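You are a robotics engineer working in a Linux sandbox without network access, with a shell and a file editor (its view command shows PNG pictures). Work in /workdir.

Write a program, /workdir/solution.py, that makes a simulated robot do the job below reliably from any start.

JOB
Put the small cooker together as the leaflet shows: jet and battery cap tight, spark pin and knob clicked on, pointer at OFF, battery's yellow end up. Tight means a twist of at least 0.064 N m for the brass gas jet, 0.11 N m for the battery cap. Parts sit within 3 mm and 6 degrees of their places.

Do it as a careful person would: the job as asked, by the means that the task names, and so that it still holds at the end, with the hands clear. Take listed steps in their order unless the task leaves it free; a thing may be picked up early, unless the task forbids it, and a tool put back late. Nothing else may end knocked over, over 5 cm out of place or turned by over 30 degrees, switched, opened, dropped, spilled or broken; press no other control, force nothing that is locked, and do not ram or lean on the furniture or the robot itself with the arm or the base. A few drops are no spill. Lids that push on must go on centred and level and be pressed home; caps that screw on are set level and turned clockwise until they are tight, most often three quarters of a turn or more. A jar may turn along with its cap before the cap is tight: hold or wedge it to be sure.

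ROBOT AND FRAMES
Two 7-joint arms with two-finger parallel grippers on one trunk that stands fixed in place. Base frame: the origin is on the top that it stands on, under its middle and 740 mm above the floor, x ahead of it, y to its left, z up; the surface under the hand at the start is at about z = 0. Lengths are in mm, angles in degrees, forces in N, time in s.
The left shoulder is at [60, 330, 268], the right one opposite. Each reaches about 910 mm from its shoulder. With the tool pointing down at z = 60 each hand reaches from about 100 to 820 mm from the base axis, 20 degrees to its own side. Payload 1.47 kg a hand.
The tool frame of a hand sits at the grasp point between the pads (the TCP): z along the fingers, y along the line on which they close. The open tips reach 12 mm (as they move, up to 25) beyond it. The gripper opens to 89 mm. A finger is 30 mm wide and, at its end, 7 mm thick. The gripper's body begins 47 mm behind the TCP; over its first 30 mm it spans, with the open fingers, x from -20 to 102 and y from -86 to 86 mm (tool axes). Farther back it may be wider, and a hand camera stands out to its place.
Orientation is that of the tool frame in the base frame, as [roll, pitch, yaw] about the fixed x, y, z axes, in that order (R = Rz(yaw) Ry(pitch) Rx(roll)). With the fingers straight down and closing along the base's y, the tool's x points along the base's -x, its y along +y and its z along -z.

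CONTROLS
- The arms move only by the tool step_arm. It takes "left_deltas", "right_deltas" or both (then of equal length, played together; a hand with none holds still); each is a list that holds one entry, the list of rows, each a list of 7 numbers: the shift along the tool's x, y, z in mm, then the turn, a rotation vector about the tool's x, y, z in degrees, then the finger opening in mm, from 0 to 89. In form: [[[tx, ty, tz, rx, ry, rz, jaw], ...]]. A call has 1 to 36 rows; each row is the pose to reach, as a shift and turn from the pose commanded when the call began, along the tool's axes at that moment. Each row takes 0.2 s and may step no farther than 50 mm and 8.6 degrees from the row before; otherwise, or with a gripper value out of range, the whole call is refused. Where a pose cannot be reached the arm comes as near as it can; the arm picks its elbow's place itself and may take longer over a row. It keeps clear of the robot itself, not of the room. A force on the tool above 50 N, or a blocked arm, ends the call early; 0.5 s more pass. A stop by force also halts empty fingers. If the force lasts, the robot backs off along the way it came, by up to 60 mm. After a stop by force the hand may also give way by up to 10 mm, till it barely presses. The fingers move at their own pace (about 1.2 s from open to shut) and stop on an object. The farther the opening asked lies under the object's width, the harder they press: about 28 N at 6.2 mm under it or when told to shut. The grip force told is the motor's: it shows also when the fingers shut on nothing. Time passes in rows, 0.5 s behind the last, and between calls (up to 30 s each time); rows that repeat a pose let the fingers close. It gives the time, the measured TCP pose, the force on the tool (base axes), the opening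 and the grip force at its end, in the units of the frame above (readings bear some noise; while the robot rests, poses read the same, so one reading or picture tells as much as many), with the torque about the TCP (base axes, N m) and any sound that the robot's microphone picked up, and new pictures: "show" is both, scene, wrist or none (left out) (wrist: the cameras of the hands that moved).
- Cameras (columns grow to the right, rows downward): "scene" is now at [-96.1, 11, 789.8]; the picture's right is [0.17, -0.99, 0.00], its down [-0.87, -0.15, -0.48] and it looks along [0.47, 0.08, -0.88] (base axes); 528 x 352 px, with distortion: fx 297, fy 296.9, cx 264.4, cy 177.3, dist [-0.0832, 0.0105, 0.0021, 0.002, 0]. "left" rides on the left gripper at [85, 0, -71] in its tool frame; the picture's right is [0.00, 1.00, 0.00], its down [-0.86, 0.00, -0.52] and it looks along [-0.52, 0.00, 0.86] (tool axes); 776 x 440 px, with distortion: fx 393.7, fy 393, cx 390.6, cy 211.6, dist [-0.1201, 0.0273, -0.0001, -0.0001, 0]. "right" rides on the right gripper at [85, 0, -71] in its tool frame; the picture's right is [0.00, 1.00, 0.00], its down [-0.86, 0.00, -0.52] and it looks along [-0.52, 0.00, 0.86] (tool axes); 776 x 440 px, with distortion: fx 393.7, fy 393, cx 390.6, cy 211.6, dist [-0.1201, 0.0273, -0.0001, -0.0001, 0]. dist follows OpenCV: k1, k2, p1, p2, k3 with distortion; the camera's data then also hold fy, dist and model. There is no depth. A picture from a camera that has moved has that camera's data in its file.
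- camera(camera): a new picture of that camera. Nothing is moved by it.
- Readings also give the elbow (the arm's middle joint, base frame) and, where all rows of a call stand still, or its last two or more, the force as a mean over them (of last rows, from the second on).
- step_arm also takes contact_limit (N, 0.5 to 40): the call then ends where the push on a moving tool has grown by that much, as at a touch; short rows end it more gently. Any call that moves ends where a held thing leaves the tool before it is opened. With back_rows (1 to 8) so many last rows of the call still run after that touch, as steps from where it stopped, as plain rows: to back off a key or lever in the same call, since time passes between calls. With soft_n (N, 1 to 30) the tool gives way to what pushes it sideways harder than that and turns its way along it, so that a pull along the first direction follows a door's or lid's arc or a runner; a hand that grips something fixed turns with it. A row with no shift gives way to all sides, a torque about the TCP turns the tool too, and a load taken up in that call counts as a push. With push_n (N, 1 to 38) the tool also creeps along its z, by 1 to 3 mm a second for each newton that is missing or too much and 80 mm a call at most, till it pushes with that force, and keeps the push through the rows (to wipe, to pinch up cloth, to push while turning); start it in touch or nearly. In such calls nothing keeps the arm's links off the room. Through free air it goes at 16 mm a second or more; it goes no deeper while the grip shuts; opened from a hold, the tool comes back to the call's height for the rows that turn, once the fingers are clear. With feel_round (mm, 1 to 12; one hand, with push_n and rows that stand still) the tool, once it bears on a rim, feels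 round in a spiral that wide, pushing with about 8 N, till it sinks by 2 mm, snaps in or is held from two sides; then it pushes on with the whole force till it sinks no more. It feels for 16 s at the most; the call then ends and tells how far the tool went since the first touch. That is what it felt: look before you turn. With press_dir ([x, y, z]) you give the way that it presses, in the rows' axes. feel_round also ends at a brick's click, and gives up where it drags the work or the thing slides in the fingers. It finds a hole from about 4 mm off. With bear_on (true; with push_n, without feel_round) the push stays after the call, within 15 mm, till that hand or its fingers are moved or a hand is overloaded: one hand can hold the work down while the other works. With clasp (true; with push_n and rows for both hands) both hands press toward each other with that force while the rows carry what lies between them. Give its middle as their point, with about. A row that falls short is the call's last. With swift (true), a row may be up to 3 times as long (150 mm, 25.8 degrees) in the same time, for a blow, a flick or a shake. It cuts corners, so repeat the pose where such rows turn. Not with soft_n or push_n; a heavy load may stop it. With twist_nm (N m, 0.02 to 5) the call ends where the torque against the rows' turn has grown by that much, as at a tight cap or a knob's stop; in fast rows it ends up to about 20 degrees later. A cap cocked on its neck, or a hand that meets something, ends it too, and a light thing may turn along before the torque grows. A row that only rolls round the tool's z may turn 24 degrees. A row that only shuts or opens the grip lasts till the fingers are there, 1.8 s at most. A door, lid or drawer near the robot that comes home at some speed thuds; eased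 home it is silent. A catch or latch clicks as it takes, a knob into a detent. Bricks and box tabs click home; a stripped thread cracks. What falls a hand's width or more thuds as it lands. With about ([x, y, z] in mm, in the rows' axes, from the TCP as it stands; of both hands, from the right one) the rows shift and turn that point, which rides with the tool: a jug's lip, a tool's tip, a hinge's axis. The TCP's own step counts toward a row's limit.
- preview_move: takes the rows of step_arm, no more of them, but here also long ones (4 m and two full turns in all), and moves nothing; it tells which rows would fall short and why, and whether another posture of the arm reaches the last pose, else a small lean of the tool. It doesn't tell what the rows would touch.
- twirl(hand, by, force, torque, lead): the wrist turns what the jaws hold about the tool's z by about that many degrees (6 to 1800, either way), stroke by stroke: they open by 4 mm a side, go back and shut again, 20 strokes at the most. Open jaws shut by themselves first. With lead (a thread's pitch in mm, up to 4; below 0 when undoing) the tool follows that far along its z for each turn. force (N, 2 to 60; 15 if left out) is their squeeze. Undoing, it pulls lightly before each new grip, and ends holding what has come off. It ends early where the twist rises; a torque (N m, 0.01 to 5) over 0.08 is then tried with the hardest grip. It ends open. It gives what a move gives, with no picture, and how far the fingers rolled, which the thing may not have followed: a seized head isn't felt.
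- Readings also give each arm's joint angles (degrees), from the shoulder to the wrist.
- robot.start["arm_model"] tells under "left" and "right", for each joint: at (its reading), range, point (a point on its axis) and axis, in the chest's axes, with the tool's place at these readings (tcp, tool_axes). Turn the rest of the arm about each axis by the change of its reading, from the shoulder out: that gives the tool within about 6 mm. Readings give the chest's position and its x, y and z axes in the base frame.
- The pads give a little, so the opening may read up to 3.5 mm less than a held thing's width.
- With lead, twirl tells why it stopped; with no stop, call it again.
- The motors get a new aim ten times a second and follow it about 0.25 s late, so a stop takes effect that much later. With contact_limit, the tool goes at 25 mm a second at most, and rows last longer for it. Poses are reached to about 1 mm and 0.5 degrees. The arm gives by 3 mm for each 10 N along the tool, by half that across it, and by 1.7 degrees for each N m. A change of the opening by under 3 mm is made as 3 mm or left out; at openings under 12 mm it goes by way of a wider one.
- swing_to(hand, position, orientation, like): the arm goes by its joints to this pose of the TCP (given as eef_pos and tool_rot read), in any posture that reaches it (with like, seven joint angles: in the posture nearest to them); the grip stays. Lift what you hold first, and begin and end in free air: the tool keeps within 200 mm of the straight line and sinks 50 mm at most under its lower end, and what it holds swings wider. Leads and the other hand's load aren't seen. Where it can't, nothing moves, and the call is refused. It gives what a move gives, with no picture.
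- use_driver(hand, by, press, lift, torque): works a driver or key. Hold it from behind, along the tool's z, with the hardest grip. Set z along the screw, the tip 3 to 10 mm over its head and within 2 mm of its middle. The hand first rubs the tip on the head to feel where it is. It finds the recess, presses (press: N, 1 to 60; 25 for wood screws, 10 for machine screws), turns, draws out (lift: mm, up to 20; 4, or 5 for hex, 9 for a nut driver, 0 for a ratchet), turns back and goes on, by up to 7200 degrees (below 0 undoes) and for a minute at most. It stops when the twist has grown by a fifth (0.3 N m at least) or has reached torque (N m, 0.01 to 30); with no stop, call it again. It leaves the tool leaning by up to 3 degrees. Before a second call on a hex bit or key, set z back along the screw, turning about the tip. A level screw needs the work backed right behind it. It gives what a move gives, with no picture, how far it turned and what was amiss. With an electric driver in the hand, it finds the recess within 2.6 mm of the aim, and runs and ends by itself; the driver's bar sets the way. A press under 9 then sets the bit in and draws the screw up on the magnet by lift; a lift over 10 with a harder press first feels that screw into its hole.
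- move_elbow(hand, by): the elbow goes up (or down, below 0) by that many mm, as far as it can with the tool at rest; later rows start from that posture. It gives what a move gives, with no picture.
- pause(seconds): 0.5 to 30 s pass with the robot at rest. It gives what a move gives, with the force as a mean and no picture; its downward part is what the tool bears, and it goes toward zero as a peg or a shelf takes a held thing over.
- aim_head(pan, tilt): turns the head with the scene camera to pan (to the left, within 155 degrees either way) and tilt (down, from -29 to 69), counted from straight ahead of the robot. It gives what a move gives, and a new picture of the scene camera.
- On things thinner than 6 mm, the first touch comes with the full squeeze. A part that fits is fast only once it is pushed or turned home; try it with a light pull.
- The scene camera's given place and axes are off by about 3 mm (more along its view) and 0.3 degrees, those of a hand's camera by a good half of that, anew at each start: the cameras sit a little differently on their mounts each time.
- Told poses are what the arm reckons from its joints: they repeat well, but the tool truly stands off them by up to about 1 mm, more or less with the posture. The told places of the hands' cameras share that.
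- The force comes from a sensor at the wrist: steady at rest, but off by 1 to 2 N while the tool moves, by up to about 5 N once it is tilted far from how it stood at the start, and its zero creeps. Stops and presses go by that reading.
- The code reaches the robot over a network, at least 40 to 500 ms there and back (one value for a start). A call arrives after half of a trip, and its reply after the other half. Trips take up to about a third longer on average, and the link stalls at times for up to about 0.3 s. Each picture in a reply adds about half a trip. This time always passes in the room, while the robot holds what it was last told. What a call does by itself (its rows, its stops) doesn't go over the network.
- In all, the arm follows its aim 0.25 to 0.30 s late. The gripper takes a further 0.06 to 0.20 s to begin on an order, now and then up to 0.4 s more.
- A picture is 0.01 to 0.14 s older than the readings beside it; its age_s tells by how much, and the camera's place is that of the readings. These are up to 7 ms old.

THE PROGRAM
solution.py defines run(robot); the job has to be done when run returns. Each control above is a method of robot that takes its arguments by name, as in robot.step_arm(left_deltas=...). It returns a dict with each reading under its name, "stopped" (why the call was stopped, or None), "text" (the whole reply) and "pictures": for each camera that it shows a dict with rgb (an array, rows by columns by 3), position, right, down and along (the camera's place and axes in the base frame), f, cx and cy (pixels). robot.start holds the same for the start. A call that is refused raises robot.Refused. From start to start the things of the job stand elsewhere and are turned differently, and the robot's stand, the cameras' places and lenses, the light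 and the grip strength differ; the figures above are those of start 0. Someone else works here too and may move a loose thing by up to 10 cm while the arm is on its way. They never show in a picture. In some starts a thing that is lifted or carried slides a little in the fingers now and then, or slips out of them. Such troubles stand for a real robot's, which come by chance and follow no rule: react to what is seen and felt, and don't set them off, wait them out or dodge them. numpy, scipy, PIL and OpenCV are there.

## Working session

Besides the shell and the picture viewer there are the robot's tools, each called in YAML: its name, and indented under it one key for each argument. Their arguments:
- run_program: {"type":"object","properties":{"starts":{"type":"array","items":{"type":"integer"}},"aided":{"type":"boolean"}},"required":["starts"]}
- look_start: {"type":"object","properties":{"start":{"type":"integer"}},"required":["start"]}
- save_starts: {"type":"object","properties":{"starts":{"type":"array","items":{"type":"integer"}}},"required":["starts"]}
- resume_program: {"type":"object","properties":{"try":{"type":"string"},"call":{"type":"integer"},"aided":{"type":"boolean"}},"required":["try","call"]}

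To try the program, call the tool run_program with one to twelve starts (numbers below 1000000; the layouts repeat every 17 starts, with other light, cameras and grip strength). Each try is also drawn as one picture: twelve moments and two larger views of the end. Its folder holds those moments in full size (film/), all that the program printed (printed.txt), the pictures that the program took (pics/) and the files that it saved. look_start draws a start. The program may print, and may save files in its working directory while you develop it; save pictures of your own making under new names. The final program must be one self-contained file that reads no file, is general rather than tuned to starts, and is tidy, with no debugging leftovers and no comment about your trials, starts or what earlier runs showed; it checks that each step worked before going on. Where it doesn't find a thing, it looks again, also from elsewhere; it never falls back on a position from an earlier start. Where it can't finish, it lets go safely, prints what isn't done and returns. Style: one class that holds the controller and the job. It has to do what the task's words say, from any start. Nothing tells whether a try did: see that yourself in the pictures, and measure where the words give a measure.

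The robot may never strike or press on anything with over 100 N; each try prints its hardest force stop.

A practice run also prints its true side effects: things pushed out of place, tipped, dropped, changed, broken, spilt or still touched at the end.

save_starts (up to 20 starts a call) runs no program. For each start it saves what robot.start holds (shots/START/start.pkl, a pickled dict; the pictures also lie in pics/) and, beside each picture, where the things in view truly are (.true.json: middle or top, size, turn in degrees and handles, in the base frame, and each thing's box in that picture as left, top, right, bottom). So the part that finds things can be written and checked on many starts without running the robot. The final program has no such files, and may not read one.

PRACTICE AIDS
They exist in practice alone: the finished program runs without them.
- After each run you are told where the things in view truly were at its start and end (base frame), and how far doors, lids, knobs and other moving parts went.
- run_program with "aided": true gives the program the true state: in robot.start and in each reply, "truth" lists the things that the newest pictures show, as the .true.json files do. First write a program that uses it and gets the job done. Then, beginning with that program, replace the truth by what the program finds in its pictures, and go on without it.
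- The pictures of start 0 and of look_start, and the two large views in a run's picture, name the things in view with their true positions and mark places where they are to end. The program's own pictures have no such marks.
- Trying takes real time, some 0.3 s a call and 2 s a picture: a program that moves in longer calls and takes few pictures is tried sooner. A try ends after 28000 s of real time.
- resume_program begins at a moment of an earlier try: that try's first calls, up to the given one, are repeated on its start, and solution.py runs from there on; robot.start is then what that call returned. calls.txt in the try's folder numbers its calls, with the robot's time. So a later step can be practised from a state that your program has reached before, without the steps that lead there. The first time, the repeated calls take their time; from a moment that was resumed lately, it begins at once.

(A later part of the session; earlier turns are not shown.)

```bash
cd /workdir/dev; ./lg 60 327 "drip ring" 48 all | cut -c1-135 | grep -v "look$\|swing"; echo; ./lg 60 325 "drip ring" 14 all | cut -c1-135 | grep -v "look$\|swing"
```

```text
STEP drip ring call 171 real 563
 plan drip ring m 0.8 to [321.9 123.1 70. ] right [-0. 67.5 29.6] lean 0 cost 33 1.0s
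 #174 t396 r [370.4 -266.7 169.5] yaw-33 F [0.3 -0.7 -0.3] Tz0.00 w49.7 
 see drip ring 0.81 True [408.6 -209.2 3.9] yaw-92.9 err [0.6 0.8 -0.1] tt 0 [175]
 #176 t398 r [372.2 -266.1 86.6] yaw-33 F [-0.1 -0.3 -0.1] Tz-0.01 w13.6 
 see drip ring 0.79 True [408.6 -209.4 3.9] yaw-92.9 err [0.6 0.6 -0.1] tt 0 [175, 177]
 #178 t402 r [371.4 -266.5 33.9] yaw-33 F [0.2 0. 0.4] Tz-0.01 w13.6 {cl6} STOP 
 grip drip ring False
 #179 t403 r [371.4 -266.5 33.9] yaw-33 F [0.3 0. 0.1] Tz0.00 w13.6 
 #180 t404 r [371.3 -266.3 54. ] yaw-33 F [0.3 -0.2 -0.3] Tz-0.02 w13.6 
 #181 t406 r [371. -266.8 190.2] yaw-33 F [0.2 -0.5 -0.1] Tz-0.01 w13.6 
 plan drip ring m 2.3 to [321.9 123.1 70. ] right [-0. 67.5 29.6] lean 0 cost 29 2.0s
 #183 t410 r [372.4 -266.4 169.9] yaw-33 F [-0.3 -0.4 -0.2] Tz-0.01 w49.7 
 see drip ring 0.81 True [408.6 -209.5 3.9] yaw-92.9 err [0.6 0.5 -0.1] tt 0 [184]
 #185 t412 r [372.2 -266. 86.6] yaw-33 F [0. -0.3 -0.3] Tz-0.01 w13.6 
 see drip ring 0.78 True [408.7 -209.5 3.8] yaw-92.9 err [0.7 0.5 -0.2] tt 0 [184, 186]
 #187 t416 r [372. -266.2 33.9] yaw-33 F [0.5 0. 0.7] Tz-0.01 w14.0 {cl6} STOP 
 grip drip ring False
 #188 t417 r [371.7 -266.2 33.9] yaw-33 F [-0.1 -0.2 0. ] Tz0.00 w13.6 
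 #189 t418 r [371.7 -266.6 54.3] yaw-33 F [0.4 -0.3 -0.4] Tz-0.01 w13.6 
 #190 t420 r [371.9 -266.4 190.3] yaw-33 F [0.2 -0.4 -0.4] Tz-0.01 w13.6 
 plan drip ring m 3.8 to [321.9 123.1 70. ] right [-0. 67.5 29.6] lean 0 cost 29 0.8s
 #192 t423 r [371.7 -266.6 169.8] yaw-33 F [0.3 -0.3 0. ] Tz0.00 w49.7 
 see drip ring 0.81 True [408.1 -209.8 3.9] yaw-92.9 err [0.1 0.2 -0.1] tt 0 [193]
 #194 t425 r [371.5 -266.9 86.8] yaw-33 F [0. -0.4 -0.3] Tz-0.01 w13.6 
 see drip ring 0.78 True [408.3 -209.8 3.9] yaw-92.9 err [0.3 0.2 -0.1] tt 0 [193, 195]
 #196 t429 r [371.7 -266.7 33.9] yaw-33 F [0.4 0.2 0.9] Tz-0.01 w14.0 {cl6} STOP 
 grip drip ring False
 #197 t430 r [371.6 -266.8 33.9] yaw-33 F [0.6 0.1 1.1] Tz-0.01 w14.0 
 #198 t431 r [371. -266.7 54. ] yaw-33 F [0.3 -0.4 -0.4] Tz-0.01 w13.6 
 #199 t433 r [371.2 -266.6 190.1] yaw-33 F [0. -0.1 -0.4] Tz-0.01 w13.6 
 plan drip ring m 5.3 to [321.9 123.1 70. ] right [-0. 67.5 29.6] lean 0 cost 29 1.2s
 #201 t437 r [371.7 -266.7 169.8] yaw-33 F [0.1 -0.3 -0.2] Tz-0.01 w49.7 
 see drip ring 0.82 True [408. -209.9 3.8] yaw-92.9 err [0. 0.1 -0.2] tt 0 [202]
 #203 t439 r [371.2 -266.2 86.2] yaw-33 F [0.2 -0.1 -0.2] Tz-0.01 w13.6 

STEP drip ring call 172 real 572
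 plan drip ring m 0.8 to [245.8 41.5 70. ] right [-0. -67.5 29.6] lean 0 cost 25 0.6s
 #175 t398 r [357.8 -215. 170. ] yaw48 F [0.7 -0.4 -0.1] Tz-0.01 w49.9 
 see drip ring 0.77 True [408.3 -259.4 3.9] yaw-11.8 err [0.3 0.6 -0.1] tt 0 [176]
 #177 t400 r [357.7 -215.1 86.6] yaw48 F [0.8 0. 0. ] Tz-0.01 w14.1 
 see drip ring 0.74 True [408.4 -259.4 3.9] yaw-11.7 err [0.4 0.6 -0.1] tt 0 [176, 178]
 #179 t403 r [357.8 -214.7 41.3] yaw48 F [0.2 0. 0.8] Tz0.00 w14.1 {cl6} STOP 
 grip drip ring False
 #180 t404 r [357.7 -214.7 41.3] yaw48 F [0.6 0.1 0.5] Tz0.00 w14.1 
 #181 t406 r [357.7 -215. 61. ] yaw48 F [0.5 0.2 0. ] Tz0.00 w14.1 
```

```bash
cd /workdir/dev; ls; cat mk; wc -l p_*.py
```

```text
bak34
bak35
bak38
bak40
bak41
bak46
bak48
bak50
bak59
base.py
debug.py
e.py
e1.py
ed.py
exp.py
final_042.py
final_051.py
geo.py
kin.py
lab.py
last
lg
m33.pkl
mk
mounts.pkl
old
old_lab.py
old_see.py
p_head.py
p_job.py
p_kin.py
p_motion.py
p_parts.py
p_see.py
p_shape.py
pv
sheet.py
t1.py
t10.py
t11.py
t12.py
t13.py
t14.py
t15.py
t16.py
t17.py
t18.py
t19.py
t2.py
t20.py
t21.py
t22.py
t23.py
t24.py
t25.py
t26.py
t27.py
t28.py
t29.py
t3.py
t30.py
t31.py
t32.py
t33.py
t34.py
t35.py
t36.py
t37.py
t38.py
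t39.py
t4.py
t40.py
t41.py
t42.py
t43.py
t44.py
t45.py
t46.py
t47.py
t48.py
t49.py
t5.py
t50.py
t51.py
t52.py
t53.py
t54.py
t55.py
t56.py
t57.py
t58.py
t59.py
t6.py
t60.py
t61.py
t62.py
t63.py
t7.py
t8.py
t9.py
#!/bin/bash
# mk [final | RESUME_PKL [STOP_AT]]
cd /workdir; cat dev/p_head.py dev/p_kin.py dev/p_shape.py dev/p_parts.py dev/p_see.py dev/p_motion.py dev/p_job.py > solution.py
if [ "$1" != final ]; then sed "s/eval(os.environ.get(.X., .TOPPLE_SET.))/${TOP:-dict()}/" dev/debug.py >> solution.py; echo "RESUME='$1'; STOP_AT='$2'" >> solution.py; fi
python3 -m py_compile solution.py; python3 -m pyflakes solution.py 2>/dev/null | head
   40 p_head.py
  625 p_job.py
  118 p_kin.py
  236 p_motion.py
  196 p_parts.py
  326 p_see.py
   85 p_shape.py
 1626 total
```

```bash
cd /workdir/dev; cat p_job.py
```

```text
    # ------------------------------------------------------------ finding things

    def look(self, hand):
        picture = self.robot.camera(camera=hand)['pictures'][hand]
        return make_view(picture, hand, self.pose(hand), self.mounts[hand], self.state[hand + '_width'])

    def look_from(self, hand, tools):
        """The view from the handiest of some poses, in a list that is empty if the hand gets to none."""
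        self.make_room(hand, [tool[1, 3] for tool in tools])
        if not self.visit(hand, tools):
            return []
        self.move(hand, jaw=OPEN, rest=1)
        return [self.look(hand)]

    def look_down(self, viewpoints):
        """Views straight down from the points that a camera gets to."""
        views = []
        for x, y, z in viewpoints:
            hand, y = HANDS[int(y < 0)], max(y, self.wall + 100)
            tools = [pose_of([x, y, z], turn(2, yaw) @ DOWNWARD) @ inv(self.mounts[hand])
                     for yaw in (0, 25, -25, 90, -90, 180)]
            views += self.look_from(hand, tools[:3]) or self.look_from(hand, tools[3:])
        return views

    def look_at(self, spot):
        """Close views of a spot from two sides, a quarter turn apart."""
        hand, views = HANDS[int(spot[1] < 0)], []
        for yaws in ((45, 225), (135, 315)):
            tools = [pose_of(at_height(spot - back * heading(yaw), 180), upright(yaw))
                     for back in (35, 100) for yaw in yaws]
            views += self.look_from(hand, tools[:2]) or self.look_from(hand, tools[2:])
        return views

    def around(self, *names):
        """The placed shapes of all things but these."""
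        return [(self.shapes[name], T) for name, T in self.places.items() if name not in names] + self.fixtures

    def spots(self, name, about):
        """The spots at which a thing may stand, on the table, in a tray or on the deck: all, or those about a point."""
        low, high = (-30, self.wall), (self.front - 25, self.left_end)
        if about is not None:
            low, high = np.maximum(low, about[:2] - 130), np.minimum(high, about[:2] + 130)
        spots = grid(low, high, self.shapes[name].core.step)
        for foot, radius in [(np.array([-20, 0, 0]), 55)] + [(arm.shoulder, 92) for arm in self.arms.values()]:
            spots = spots[norm((spots - foot)[:, :2]) > radius]
        return self.on_floor(name, spots)

    def on_floor(self, name, spots):
        """Spots at the heights of what a thing stands on there, be that its seat once a hand has been at it."""
        spots = spots * [1, 1, 0]
        for under, middle, half, height in FLOORS if name in STEPS else ():
            if under in self.places:
                spots[np.all(np.abs(carry(inv(self.places[under]), spots)[:, :2] - middle) < half, axis=1), 2] = height
        if name in self.handled and 'body' in self.places:
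            spots[norm((spots - self.seat(name)[:3, 3])[:, :2]) < 8, 2] = STEPS[name].resting
        return spots

    def grounded(self, name):
        """A thing's place, set onto the floor if it stands level and about that high; and how sure its height is."""
        T = self.places[name]
        gap = self.on_floor(name, T[None, :3, 3])[0, 2] - T[2, 3]
        return (raised(T, gap), 0.2) if tilt_of(T) < 1 and abs(gap) < 3 or name == 'body' else (T, 0.7)

    def believable(self, name, rate, T, views):
        """Whether a rating is good enough, and no thing that looks alike suits the place better."""
        lead = rate - LEAST_RATING[name]
        rivals = [rival for kin in LOOKALIKES if name in kin for rival in kin
                  if rival != name and rival not in self.done]
        return lead > 0 and not any(
            other - LEAST_RATING[rival] > lead for rival in rivals
            for other, _ in search(SHAPES[rival], views, T[:3, 3] + NEARBY, 1.5, self.around(name, rival), 1))

    def note(self, name, T):
        """Keeps a thing's place; a round part counts as turned like its seat."""
        if name in STEPS and not self.shapes[name].period and 'body' in self.places:
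            T = T @ spun(bearing(self.seat(name)[:, 0]) - bearing(T[:, 0]))
        self.places[name], self.hints[name] = T, [(0.35, T[:3, 3])]

    def recognise(self, names, views, about=None):
        """Searches views for things, of which those that a hand has been at may have fallen over.

        A doubtful find of a part is only kept as a hint, unless the views were taken to settle that very one."""
        views = [SimpleNamespace(**vars(view)) for view in views]
        for s, T in self.around():
            wipe(views, s, T, 0.0 if about is None else 0.4)
        for name in [name for name in names if name not in self.places and views]:
            forms = [SHAPES[name], *FALLEN.get(name, ())] if name in self.handled else [self.shapes[name]]
            spots = self.spots(name, about)
            found = [(rate - 0.06 * (s is not forms[0]), s, T) for s in forms if len(spots)
                     for rate, T in search(s, views, spots, s.core.step, self.around())]
            for rate, s, T in sorted(found, key=lambda f: -f[0]):
                aimed = about is not None and len(views) > 1 and norm((T[:3, 3] - about)[:2]) < 30
                if (aimed or rate > SURE_RATING or name not in STEPS) and self.believable(name, rate, T, views):
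                    self.shapes[name] = s
                    self.note(name, T)
                    wipe(views, s, T)
                    break
                if rate > 0.2:
                    self.hints[name].append((rate, T[:3, 3]))

    def seek(self, name):
        """Looks for a thing: where there are hints of it, trays first; again all over the table; then from closer."""
        closer = [point for point in CLOSE_LOOKS if self.wall - 60 < point[1] < self.left_end]
        for viewpoints in [[], SURVEY] + [closer[k:k + 4] for k in range(0, len(closer), 4)]:
            self.recognise([each for each in SHAPES if each not in self.done], self.look_down(viewpoints))
            for _ in range(3):
                if name not in self.places and self.hints[name]:
                    _, spot = max(self.hints[name], key=lambda hint: hint[0] + 0.12 * (hint[1][2] > 2))
                    self.recognise([name], self.look_at(spot), spot)
                    self.hints[name] = [hint for hint in self.hints[name]
                                        if name in self.places or norm((hint[1] - spot)[:2]) > 30]
            if name in self.places:
                return
        raise RuntimeError('the %s is not to be found' % name)

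    def follow(self, name, views):
        """Fits a thing anew to close views; tells whether it is still about where it was, else searches them for it."""
        s, others, (was, rise) = self.shapes[name], self.around(name), self.grounded(name)
        T = refine(s, was, views, others, 2.5, rise)
        found = [(rating(s, T, views, others) + 0.05, T)]
        if name != 'body':
            found += search(s, views, was[:3, 3] + NEARBY, 1.5, others, 1)
        rate, T = max(found, key=lambda f: f[0])
        if self.believable(name, rate, T, views):
            self.note(name, T)
            return True
        del self.places[name]
        self.recognise([name], views[-1:], was[:3, 3])
        return False

    def right_way_up(self, name, views):
        """Tells whether close views bear out that a part stands on its foot, or on its head; else notes the other.

        Most edges of an upright part show on an upturned one too, so a tie speaks for the head."""
        was, others, found = self.shapes[name], self.around(name), []
        if name not in UPTURNED.keys() & self.handled or self.lies(name) and was is not UPTURNED[name]:
            return True
        for s, par in ((SHAPES[name], 0.5), (UPTURNED[name], 0.42)):
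            for _, T in search(s, views, self.places[name][:3, 3] + NEARBY, 1.5, others, 1):
                share, shown = agreement(s, T, views, others)
                found.append(((share - par) * shown, s, T))
        weight, s, T = max(found, key=lambda f: f[0], default=(0, was, None))
        if weight <= 0 or s is was:
            return True
        self.shapes[name] = s
        self.note(name, T)
        return False

    def calibrate(self, hand):
        """Finds how a camera sits on its hand, from views of the well all around."""
        for _ in range(3):
            self.seek('body')
            s, body, views = SHAPES['body'], self.grounded('body')[0], []
            self.make_room(hand, body[1, 3])
            for height, rolls in ((150, (-135, -45, 45, 135)), (260, (120, 0, -120))):
                above = [pose_of(at_height(body[:3, 3], height), upright(yaw)) for yaw in range(0, 360, 45)]
                _, q = min((self.stance(hand, [tool]) for tool in above), key=lambda way: way[0])
                for roll in rolls if q is not None else ():
                    if self.clearance(hand, np.r_[q[:6], roll]) > 0 and self.travel(hand, np.r_[q[:6], roll]):
                        self.move(hand, jaw=OPEN, rest=1)
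                        views.append(self.look(hand))
            if len(views) > 3:
                body, shift = fit(s, body, views, [5, 5, 0.2, 0.2, 0.2, 2],
                                  reaches=(12, 8, 6, 4, 2.5, 1.5, 1.5), mount=(2.5, 0.25))
                for view in views:
                    view.camera = view.camera @ shift
                if rating(s, body, views) > 0.5:
                    self.mounts[hand] = self.mounts[hand] @ shift
                    self.note('body', pose_of(at_height(body[:3, 3], 0), turn(2, bearing(body[:, 0]))))
                    return
            del self.places['body']
        raise RuntimeError('the %s camera gives no steady view of the body' % hand)

    def survey(self):
        """Calibrates the cameras and finds the things, the ends of the table and the room ahead."""
        views = self.look_down(SURVEY)
        self.recognise(['body'], views)
        for hand in reversed(HANDS):
            self.calibrate(hand)
        for view in views:
            view.camera = view.tool @ self.mounts[view.hand]
        self.recognise(TRAYS, views)
        x, y, _ = np.vstack([carry(T, s.points) for s, T in self.around()]).T
        if all(tray in self.places for tray in TRAYS):
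            self.front = x.max() + 20
            self.wall = table_end(views, np.arange(min(y.min() - 30, -420), -1000, -2))
            self.left_end = table_end(views, np.arange(max(y.max() + 30, 450), 1000, 2))
        self.recognise(list(SHAPES), views)
        for name in STEPS:
            self.seek(name)
        self.fixtures = [(s, self.grounded(name)[0]) for name, s in HOLDERS.items()]

    # ------------------------------------------------------------ planning a step

    def seat(self, name):
        return self.places['body'] @ STEPS[name].seat

    def lies(self, name):
        return self.shapes[name] is not SHAPES[name]

    def width(self, name, hold):
        """How wide a part is between fingers that hold it so: across it or, if it lies, from end to end."""
        return SHAPES[name].height if self.lies(name) and abs(hold[1, 0]) > 0.7 else STEPS[name].width

    def crowding(self, name, tool, hold, margin):
        """Cost of how near the hand comes to other things at a pose."""
        width, cost = self.width(name, hold), 0
        for s, T in self.around(name):
            if norm((carry(T, s.middle) - tool[:3, 3] + 140 * tool[:3, 2])[:2]) < s.radius + 150:
                gap = hand_gap(tool, width, width + STEPS[name].play, carry(T, s.points))
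                cost += 8 * max(0, 6 - gap) ** 2 + UNFIT * (gap < margin)
        return cost

    def ways(self, hand, name, places, hold, margin=-0.5, coming=None):
        """(cost, posture above) pairs with which a hand comes down on places of a part that it holds so."""
        found = []
        for tool in places @ inv(hold):
            cost = self.crowding(name, tool, hold, margin)
            if cost < UNFIT:
                strain, q = self.stance(hand, [above(tool, hold), tool], coming)
                if strain < UNFIT:
                    found.append((cost + strain, q))
        return found

    def plan(self, name, holds, goals, margin):
        """The hand, hold and ways down that suit best for taking a part and putting it to one of some goals."""
        best = UNFIT, None
        for extra, hold in holds:
            for hand in HANDS if extra < best[0] else ():
                takes = self.ways(hand, name, turns(self.places[name], self.shapes[name].period), hold, margin)
                puts = self.ways(hand, name, goals, hold) if takes else []
                if puts:
                    costs, ends = (np.array(column) for column in zip(*puts))
                    takes = [(cost + extra + np.min(costs + change(q, ends)) + change(self.joints(hand), q) / 3, q)
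                             for cost, q in takes]
                    best = min(best, (min(cost for cost, _ in takes), (hand, hold, takes)), key=lambda b: b[0])
        return best[1]

    def next_move(self, name, margin):
        """A plan that takes a part to its seat, or else a plan and places for standing it up or moving it aside."""
        s, step = self.shapes[name], STEPS[name]
        if self.lies(name):
            edge = self.places['body'] @ DECK_EDGE @ inv(s.part)
            plan, aside, holds = self.plan(name, s.holds, edge, margin), edge, s.holds + s.other_holds
        else:
            seats = turns(self.seat(name), step.period)
            plan, aside, holds = self.plan(name, step.holds, seats, margin), None, step.holds
        if plan is None:
            aside = turns(self.free_place(name), 0)
            plan = self.plan(name, holds, aside, margin)
        return plan, aside

    def free_place(self, name):
        """A place with room around it and handy for both hands: on a tray or, for a part that stands, the deck."""
        spots = self.on_floor(name, grid((240, -300), (420, 300), 20))
        spots = spots[np.isin(spots[:, 2], [TRAY_FLOOR] if self.lies(name) else [TRAY_FLOOR, DECK])]
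        points = np.vstack([carry(T, s.points) for s, T in self.around(name)])
        room = np.array([norm((points[points[:, 2] > spot[2] - 8] - spot)[:, :2]).min() for spot in spots])
        return pose_of(spots[np.argmax(np.minimum(room - SHAPES[name].radius, 35) - 0.05 * np.abs(spots[:, 1]))])

    def nearest_tool(self, hand, places, hold):
        """The hand's pose for that one of a part's places which it is above."""
        return min(places @ inv(hold),
                   key=lambda tool: np.abs((above(tool, hold) - self.aim[hand]) * [60, 60, 60, 1]).sum())

    # ------------------------------------------------------------ taking a part

    def holds(self, hand):
        return abs(self.state[hand + '_width'] - self.held_width) < 3

    def withdraw(self, hand, jaw=None):
        """Opens the fingers and rises to a height at which the hand can travel."""
< truncated lines 273-333 >
...n

    def in_hand(self, name, held, view):
        """A held part's pose in the tool frame as a view shows it; from then on it hides what lies behind it."""
        T = in_fingers(SHAPES[name], held, view)
        view.covers.append((SHAPES[name], T))
        return inv(view.tool) @ T

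    def seen_seat(self, name, views):
        """A part's seat, from close views of what takes it."""
        step, body = STEPS[name], self.places['body']
        others = [(DECK_SHAPE, body)] + [(SHAPES[part], body @ T) for part, T in self.done.items() if part != step.base]
        s, T = (SOCKETS[step.base], body) if step.base in SOCKETS else (SHAPES[step.base], body @ self.done[step.base])
        T = refine(s, T, views, others, 2, rise=0.3)
        return pose_of(at_height(T[:3, 3], 0), body[:3, :3]) @ step.seat

    def line_up(self, hand, name, held):
        """Carries a part over its seat; gives its pose in the tool frame and the tool's pose with the part at home."""
        step, views = STEPS[name], []
        self.make_room(hand, self.seat(name)[1, 3])
        seats = turns(self.seat(name), step.period)
        if not self.go(hand, self.ways(hand, name, seats, held, coming=self.joints(hand))):
            return held, None
        self.move(hand, rest=1)
        for over_rim, pace in ((24, 15), (4, 4)):
            if not self.holds(hand):
                return held, None
            views.append(self.look(hand))
            held = self.in_hand(name, held, views[-1])
            if not self.follow('body', views):
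                return held, None
            aimed = SLANT_ERROR @ held if step.base in SOCKETS else held
            tool = self.nearest_tool(hand, turns(self.seen_seat(name, views), step.period), aimed)
            if not self.settle(hand, raised(tool, step.rim - step.seated + over_rim), step=pace, contact_limit=8):
                return held, None
        return held, tool

    def enter(self, hand, name, held, tool, zero):
        """Lowers a part until it has found its way, trying closely around where it meets something."""
        step, touch = STEPS[name], 4.5 if name == 'pot stand' else 2.5
        for shift in FEEL_PATTERN:
            there = pose_of(shift) @ tool
            if norm(shift):
                self.lift(hand, 2.5, step=2.5)
                self.settle(hand, raised(there, self.pose(hand)[2, 3] - there[2, 3]))
            self.lift(hand, there[2, 3] - 3 - self.pose(hand)[2, 3], step=1.5, contact_limit=touch)
            if self.holds(hand) and (self.pose(hand) @ held)[2, 3] > step.entered:
                self.push(hand, 4, zero)
            if not self.holds(hand):
                return False
            if (self.pose(hand) @ held)[2, 3] < step.entered:
                return True
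        return False

    def click_on(self, hand, step, zero):
        """Presses a part home, until it withstands a light pull."""
        for force in (step.click, step.click + 8):
            self.push(hand, force, zero, rows=12)
            home = self.aim[hand]
            for _ in range(5):
                self.lift(hand, 1.1, rest=2)
                fast = self.support(hand) < zero - 3
                if fast or self.pose(hand)[2, 3] > home[2, 3] + 1.5:
                    break
            self.move(hand, home, step=1, rest=1)
            if fast:
                return True
        return False

    def screw_on(self, hand, step, held):
        """Turns a part clockwise until the wrist feels the twist that makes it tight."""
        part = self.pose(hand) @ held
        middle = at_height(part[:3, 3], part[2, 3] + step.holds[0][1][2, 3])
        centred = pose_of(middle, upright(bearing(-self.aim[hand][:, 0])))
        if norm(held[:2, 3]) > 1.2 or tilt_of(self.aim[hand]) < 177.5:
            self.move(hand, jaw=step.width + step.play, rest=1)
            self.settle(hand, centred, step=3, spin=3)
        for _ in range(6):
            free = self.call('twirl', hand=hand, by=360, lead=step.lead, torque=0.8 * step.twist, force=22)
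            self.aim[hand], self.jaw[hand] = self.pose(hand), self.state[hand + '_width']
            if free:
                continue
            self.move(hand, rest=2)
            zero = self.twist(hand)
            self.move(hand, jaw=0, rest=2)
            for _ in range(20):
                self.move(hand, self.aim[hand] @ spun(2), rest=2)
                if self.twist(hand) - zero > step.twist:
                    return True
            self.move(hand, jaw=step.width + step.play, rest=1)
            self.move(hand, self.aim[hand] @ spun(-40))
        return False

    def bed_down(self, hand, name, held):
        """Brings a loose part that has found its way to the middle of its place and to the bottom."""
        off = (self.seat(name) - self.pose(hand) @ held)[:3, 3]
        if norm(off[:2]) > 1 or off[2] < -1:
            self.lift(hand, 0.8)
            self.move(hand, pose_of(off - [0, 0, 2.5]) @ self.aim[hand], step=1, contact_limit=3)

    def lower(self, hand):
        """Lowers what a hand holds, if anything, straight down until it stands."""
        if self.jaw[hand] == 0 and self.holds(hand):
            self.lift(hand, -self.pose(hand)[2, 3], step=5, contact_limit=4)

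    def set_down(self, hand, name, held, places):
        """Carries a part to one of some places and lowers it until it stands."""
        self.lift(hand, max(0, CARRY - (self.pose(hand) @ held)[2, 3]), step=10)
        self.make_room(hand, [place[1, 3] for place in places])
        if self.go(hand, self.ways(hand, name, places, held, coming=self.joints(hand))) and self.holds(hand):
            tool = self.nearest_tool(hand, places, held)
            self.move(hand, raised(tool, 50))
            self.move(hand, raised(tool, -8), step=3, contact_limit=3)
        else:
            self.lower(hand)

    def take_up(self, hand, name, held):
        """Lifts a gripped part off its place; tells whether the fingers still have it."""
        top = above(self.aim[hand], held)
        self.lift(hand, 16, step=4, contact_limit=10)
        if self.holds(hand):
            self.move(hand, top, step=20)
        return self.holds(hand)

    def leave(self, hand, name, held):
        """Notes the spot under the fingers as the one at which a part is to be looked for."""
        T = self.pose(hand) @ held
        if self.lies(name) and tilt_of(T) > 45:
            self.shapes[name], T = SHAPES[name], pose_of((T @ self.shapes[name].part)[:3, 3])
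        self.note(name, pose_of(self.on_floor(name, T[None, :3, 3])[0], turn(2, bearing(T[:, 0]))))

    def hand_over(self, hand, name, held):
        """Passes an upturned part to the other hand, face to face; gives the hand that has it then, and its hold."""
        other, hold = other_hand(hand), STEPS[name].holds[0][1]
        facing = pose_of(MEETING, turn(0, 90 * np.sign(self.arms[hand].shoulder[1])))
        self.make_room(hand, MEETING[1])
        if not self.visit(hand, [facing @ spun(roll) for roll in range(0, 360, 45)]) or not self.holds(hand):
            return hand, held
        part = self.pose(hand) @ held @ self.shapes[name].part
        tools, back = [part @ spun(roll) @ inv(hold) for roll in (90, -90)], pose_of([0, 0, -110])
        if self.go(other, [self.stance(other, [tool @ back, tool], self.joints(other)) for tool in tools]):
            tool = min(tools, key=lambda tool: np.abs(tool @ back - self.aim[other]).sum())
            self.move(other, jaw=self.held_width + 16, rest=1)
            if self.settle(other, tool, step=5, contact_limit=5):
                self.move(other, jaw=0, rest=2)
            if self.holds(other):
                hand, other, held, self.shapes[name] = other, hand, hold, SHAPES[name]
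            self.move(other, jaw=self.held_width + 16, rest=1)
            self.move(other, self.aim[other] @ back, step=15)
        self.park(hand)
        return hand, held

    def put_aside(self, hand, name, held, places):
        """Brings a gripped part to where it is handier, which may stand it up; gives the hand that has it then."""
        if self.take_up(hand, name, held):
            if self.shapes[name] is UPTURNED.get(name):
                hand, held = self.hand_over(hand, name, held)
            self.set_down(hand, name, held, places)
        self.leave(hand, name, held)
        return hand

    def put_in(self, hand, name, held, taken):
        """Brings a gripped part to its seat and makes it fast; tells whether that felt right."""
        step, zero = STEPS[name], self.support(hand)
        entered = (step.click or step.lead) and norm((taken - self.seat(name))[:3, 3]) < step.entered - step.seated
        if not entered:
            self.take_up(hand, name, held)
        for _ in range(3):
            if not self.holds(hand) or 'body' not in self.places:
                break
            if not entered:
                held, tool = self.line_up(hand, name, held)
                zero = self.support(hand)
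                entered = tool is not None and self.enter(hand, name, held, tool, zero)
            if entered and (not step.click or self.click_on(hand, step, zero)):
                self.note(name, self.pose(hand) @ held)
                if step.lead:
                    return self.screw_on(hand, step, held)
                if not step.click:
                    self.bed_down(hand, name, held)
                return True
            entered = False
            self.lift(hand, max(0, CARRY - (self.pose(hand) @ held)[2, 3]), step=10)
        if self.holds(hand):
            self.set_down(hand, name, held, turns(taken, SHAPES[name].period))
        self.leave(hand, name, held)
        return False

    def perched(self, name, views):
        """The best rating of a flat part among the placements in which one side of it hangs on its seat's rim."""
        s, step, seat, others = SHAPES[name], STEPS[name], self.seat(name), self.around(name)
        lean = min(7, np.degrees((step.rim - step.seated) / s.radius / 2))
        tipped = [pose_of([0, aside, 0.9 * s.radius * np.radians(lean)], turn(0, lean)) for aside in (0, -2.5)]
        fits = [refine(s, seat @ spun(yaw) @ T @ spun(-yaw), views, others, 2, tilt=lean / 3)
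                for T in tipped for yaw in range(0, 360, 45)]
        return max((rating(s, T, views, others) for T in fits if T[2, 3] > seat[2, 3] + 1.5), default=0)

    def at_home(self, name, views, slack):
        """A part's pose in the body's frame if views show it in its place; else None.

        A flat part has play in its seat, so it is judged more strictly; slack (0 to 1) allows for the views' error."""
        s, seat, others = SHAPES[name], self.seat(name), self.around(name)
        fits = [refine(s, seat @ spun(yaw), views, others, off, 0.7)
                for yaw in (s.yaws if name == 'jet' else [0]) for off in (2, 3)]
        rate, T = max(((rating(s, T, views, others), T) for T in fits), key=lambda f: f[0])
        leaning = refine(s, T, views, others, 3, rise=3, tilt=6)
        flat, off = s.height < s.radius, inv(seat) @ T
        askew = (tilt_of(leaning) > 4 and rating(s, leaning, views, others) > rate + 0.1
                 or flat and self.perched(name, views) > rate + 0.1 * slack)
        astray = norm(off[:2, 3]) > 3.7 - 1.4 * flat * (1 - slack) or abs(off[2, 3]) > 2.3
        turned = name in ('knob', 'pot stand') and abs(bearing(off[:, 0])) > 4.5
        if askew or astray or turned or rate < LEAST_RATING[name] - 0.17:
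            return None
        return STEPS[name].seat @ pose_of(at_height(off[:3, 3], 0), off[:3, :3])

    def count_in(self, name, T):
        """From now on a part belongs to the body."""
        body, piece = self.shapes['body'], placed_piece(SHAPES[name], T)
        del self.places[name]
        self.done[name], self.shapes['body'] = T, shape(piece, placed_piece(body, np.eye(4)), period=360)
        if name != 'drip ring':
            self.shapes['body'].core = body.core

    def checks_out(self, name, views, slack):
        """Counts a part in if views show it in its place; tells whether they do."""
        T = self.at_home(name, views, slack) if views else None
        if T is not None:
            self.count_in(name, T)
        return T is not None

    def assemble(self, name):
        """One step of the leaflet, tried until the part is seen to be in its place and felt to be fast there."""
        step, margin, self.barred, until = STEPS[name], 0.8, [], self.state['t'] + STEP_TIME
        fast = stuck = False
        for slack in np.minimum(np.arange(12) / 6, 1):
            if self.state['t'] > until:
                break
            self.seek('body')
            self.seek(name)
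            seat = self.seat(name)[:3, 3]
            at_seat = norm(self.places[name][:3, 3] - seat) < 8
            if at_seat and fast and self.checks_out(name, self.look_at(seat), slack):
                return
            plan, aside = self.next_move(name, margin - 1.3 * at_seat)
            if plan is None:
                if stuck:
                    self.shove(name)
                margin, stuck, self.barred = 0.3, True, []
                del self.places[name]
                continue
            hand, hold, ways = plan
            opening = self.width(name, hold) + step.play
            self.make_room(hand, [self.places[name][1, 3], seat[1]])
            held = self.grip(hand, name, hold, margin - 1.3 * at_seat) if self.go(hand, ways) else None
            self.handled.add(name)
            if held is None:
                if self.state['stopped']:
                    margin, stuck = margin + 1.5, True
                self.withdraw(hand, opening)
                continue
            taken, fast = self.places.pop(name), False
            if aside is not None:
                self.withdraw(self.put_aside(hand, name, held, aside), opening)
                continue
            fast = self.put_in(hand, name, held, taken)
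            self.withdraw(hand, opening)
            self.move(hand, jaw=OPEN, rest=1)
            views = [self.look(hand)]
            if fast and self.checks_out(name, views, slack):
                return
            self.follow(name, views)
        raise RuntimeError('the %s would not go into its place' % name)

    def work(self):
        """The whole job; it ends with both hands empty and clear of the cooker."""
        try:
            self.survey()
            for name in STEPS:
                self.assemble(name)
        except (RuntimeError, ValueError, self.robot.Refused) as trouble:
            print('Stopped: %s. Not done: %s.' % (trouble, ', '.join(name for name in STEPS if name not in self.done)))
        for hand in HANDS:
            if self.jaw[hand] == 0:
                self.lower(hand)
                self.withdraw(hand, self.held_width + 9)
        for hand in HANDS:
            self.withdraw(hand)
            self.move(hand, jaw=OPEN)
            self.park(hand)


def run(robot):
    Cooker(robot).work()
```

```bash
cd /workdir/dev; sed -n 268,338p p_job.py; cat t61.py
```

```text
    def holds(self, hand):
        return abs(self.state[hand + '_width'] - self.held_width) < 3

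    def withdraw(self, hand, jaw=None):
        """Opens the fingers and rises to a height at which the hand can travel."""
        if jaw is not None:
            self.move(hand, jaw=jaw, rest=1)
        tool = self.aim[hand] = self.pose(hand)
        if tool[2, 3] < 175:
            self.move(hand, drawn_back(tool, 20), step=10)
            self.move(hand, drawn_back(tool, max(40, 190 - tool[2, 3])), rest=1)

    def grip(self, hand, name, hold, margin):
        """Comes down on a part from above it, looking on the way, and grips it; gives its pose in the tool frame."""
        s, views, self.held_width = self.shapes[name], [], self.width(name, hold)
        opening = self.held_width + STEPS[name].play
        self.move(hand, jaw=max(opening, 50), rest=1)
        for stage in range(3):
            views.append(self.look(hand))
            if not self.follow(name, views) or stage == 1 and not self.right_way_up(name, views):
                return None
            tool = self.nearest_tool(hand, turns(self.places[name], s.period), hold)
            if self.crowding(name, tool, hold, margin - 0.7) >= UNFIT:
                return None
            if stage == 0:
                clear = max(62, self.places[name][2, 3] + s.height + 12) - (tool[2, 3] - tip_reach(self.held_width))
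                arrived = self.settle(hand, tool @ pose_of([0, 0, -clear]), jaw=opening)
            elif stage == 1:
                across = tool @ pose_of([0, 0, -clear])
                arrived = norm((across - self.aim[hand])[:3, 3]) < 2 or self.move(hand, across)
                arrived = arrived and self.settle(hand, tool, step=5, contact_limit=6)
            else:
                arrived = norm((tool - self.pose(hand))[:2, 3]) < 1.2
                arrived = arrived or self.settle(hand, tool, step=2, contact_limit=6)
            if not arrived:
                return None
        x, _, z = (inv(self.pose(hand)) @ tool)[:3, 3]
        self.move(hand, jaw=0, rest=2)
        return pose_of([x, 0, z]) @ hold if self.holds(hand) else None

    def shove(self, name):
        """Draws a flat or fallen part out of a corner with the shut finger tips, and sees if its tray came along."""
        s, T, lies = self.shapes[name], self.places[name], self.lies(name)
        if not lies and s.height > s.radius / 2:
            return
        hand = HANDS[int(T[1, 3] < 0)]
        points = np.vstack([carry(P, each.points) for each, P in self.around(name)])
        yaws = bearing(T[:, 0]) + np.array([90, -90]) if lies else range(0, 360, 15)
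        yaw = max(yaws, key=lambda yaw: norm((points - T[:3, 3] - 25 * heading(yaw))[:, :2]).min())
        top = T[:3, 3] + 0.55 * (not lies) * s.radius * heading(yaw) + [0, 0, s.height + tip_reach(0)]
        tools = [pose_of(top, upright(yaw + roll)) for roll in (90, -90, 45, -45, 135, -135)]
        self.make_room(hand, T[1, 3])
        if self.go(hand, [self.stance(hand, [raised(tool, 130), tool], self.joints(hand)) for tool in tools]):
            tool = pose_of(top, self.aim[hand][:3, :3])
            self.settle(hand, raised(tool, 50), jaw=0)
            self.move(hand, raised(tool, -3), step=3, contact_limit=3)
            if abs(self.pose(hand)[2, 3] - top[2]) < 4:
                self.move(hand, pose_of(25 * heading(yaw)) @ self.aim[hand], step=3, push_n=3)
                self.note(name, pose_of(25 * heading(yaw)) @ T)
            self.withdraw(hand)
            trays = {tray: self.places.pop(tray) for tray in TRAYS if tray in self.places}
            self.recognise(TRAYS, self.look_down(SURVEY))
            if not all(tray in self.places for tray in trays):
                self.places |= trays

    # ------------------------------------------------------------ putting a part in

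    def in_hand(self, name, held, view):
        """A held part's pose in the tool frame as a view shows it; from then on it hides what lies behind it."""
        T = in_fingers(SHAPES[name], held, view)
        view.covers.append((SHAPES[name], T))
from lab import *
for f in ('p_motion.py','p_job.py'): exec(open(D+f).read()) if f=='x' else None
exec(open(D+'p_motion.py').read()+open(D+'p_job.py').read())
from t57 import cases
from multiprocessing import Pool
def cooker(m):
    c=Cooker.__new__(Cooker); c.places=dict(m['places']); c.done={}; c.shapes=dict(SHAPES); c.fixtures=[]
    for k,T in m['done'].items(): c.places[k]=None; c.count_in(k,T)
    return c
class Spy(Cooker): pass
def one(c):
    run,n,name,ok,r,tt=c
    try: v=got(run,n)
    except Exception as e: return None
    k=cooker(v.m); s=SHAPES[name]; T=k.at_home(name,[v]); others=k.around(name)
    rate=max(rating(s,refine(s,k.seat(name),[v],others,o,.7),[v],others) for o in (2,3))
    t=v.m['truth'][NAMES.get(name,name)]
    return run,n,name,ok,tt,t['centre'][2],T is not None,round(rate,2),round(k.perched(name,[v])-rate,2) if s.height<s.radius else -1
if __name__=='__main__':
    with Pool(2) as p: res=[r for r in p.map(one,list(cases())) if r]
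    for name in STEPS:
        R=[r for r in res if r[2]==name]; print(name,len(R),'gain of accepted',sorted(r[-1] for r in R if r[6])[-4:],'rate',sorted(r[-2] for r in R if r[6])[:4])
        for r in R:
            if r[4] or not r[6] or r[3]=='False': print('    ',r)
```

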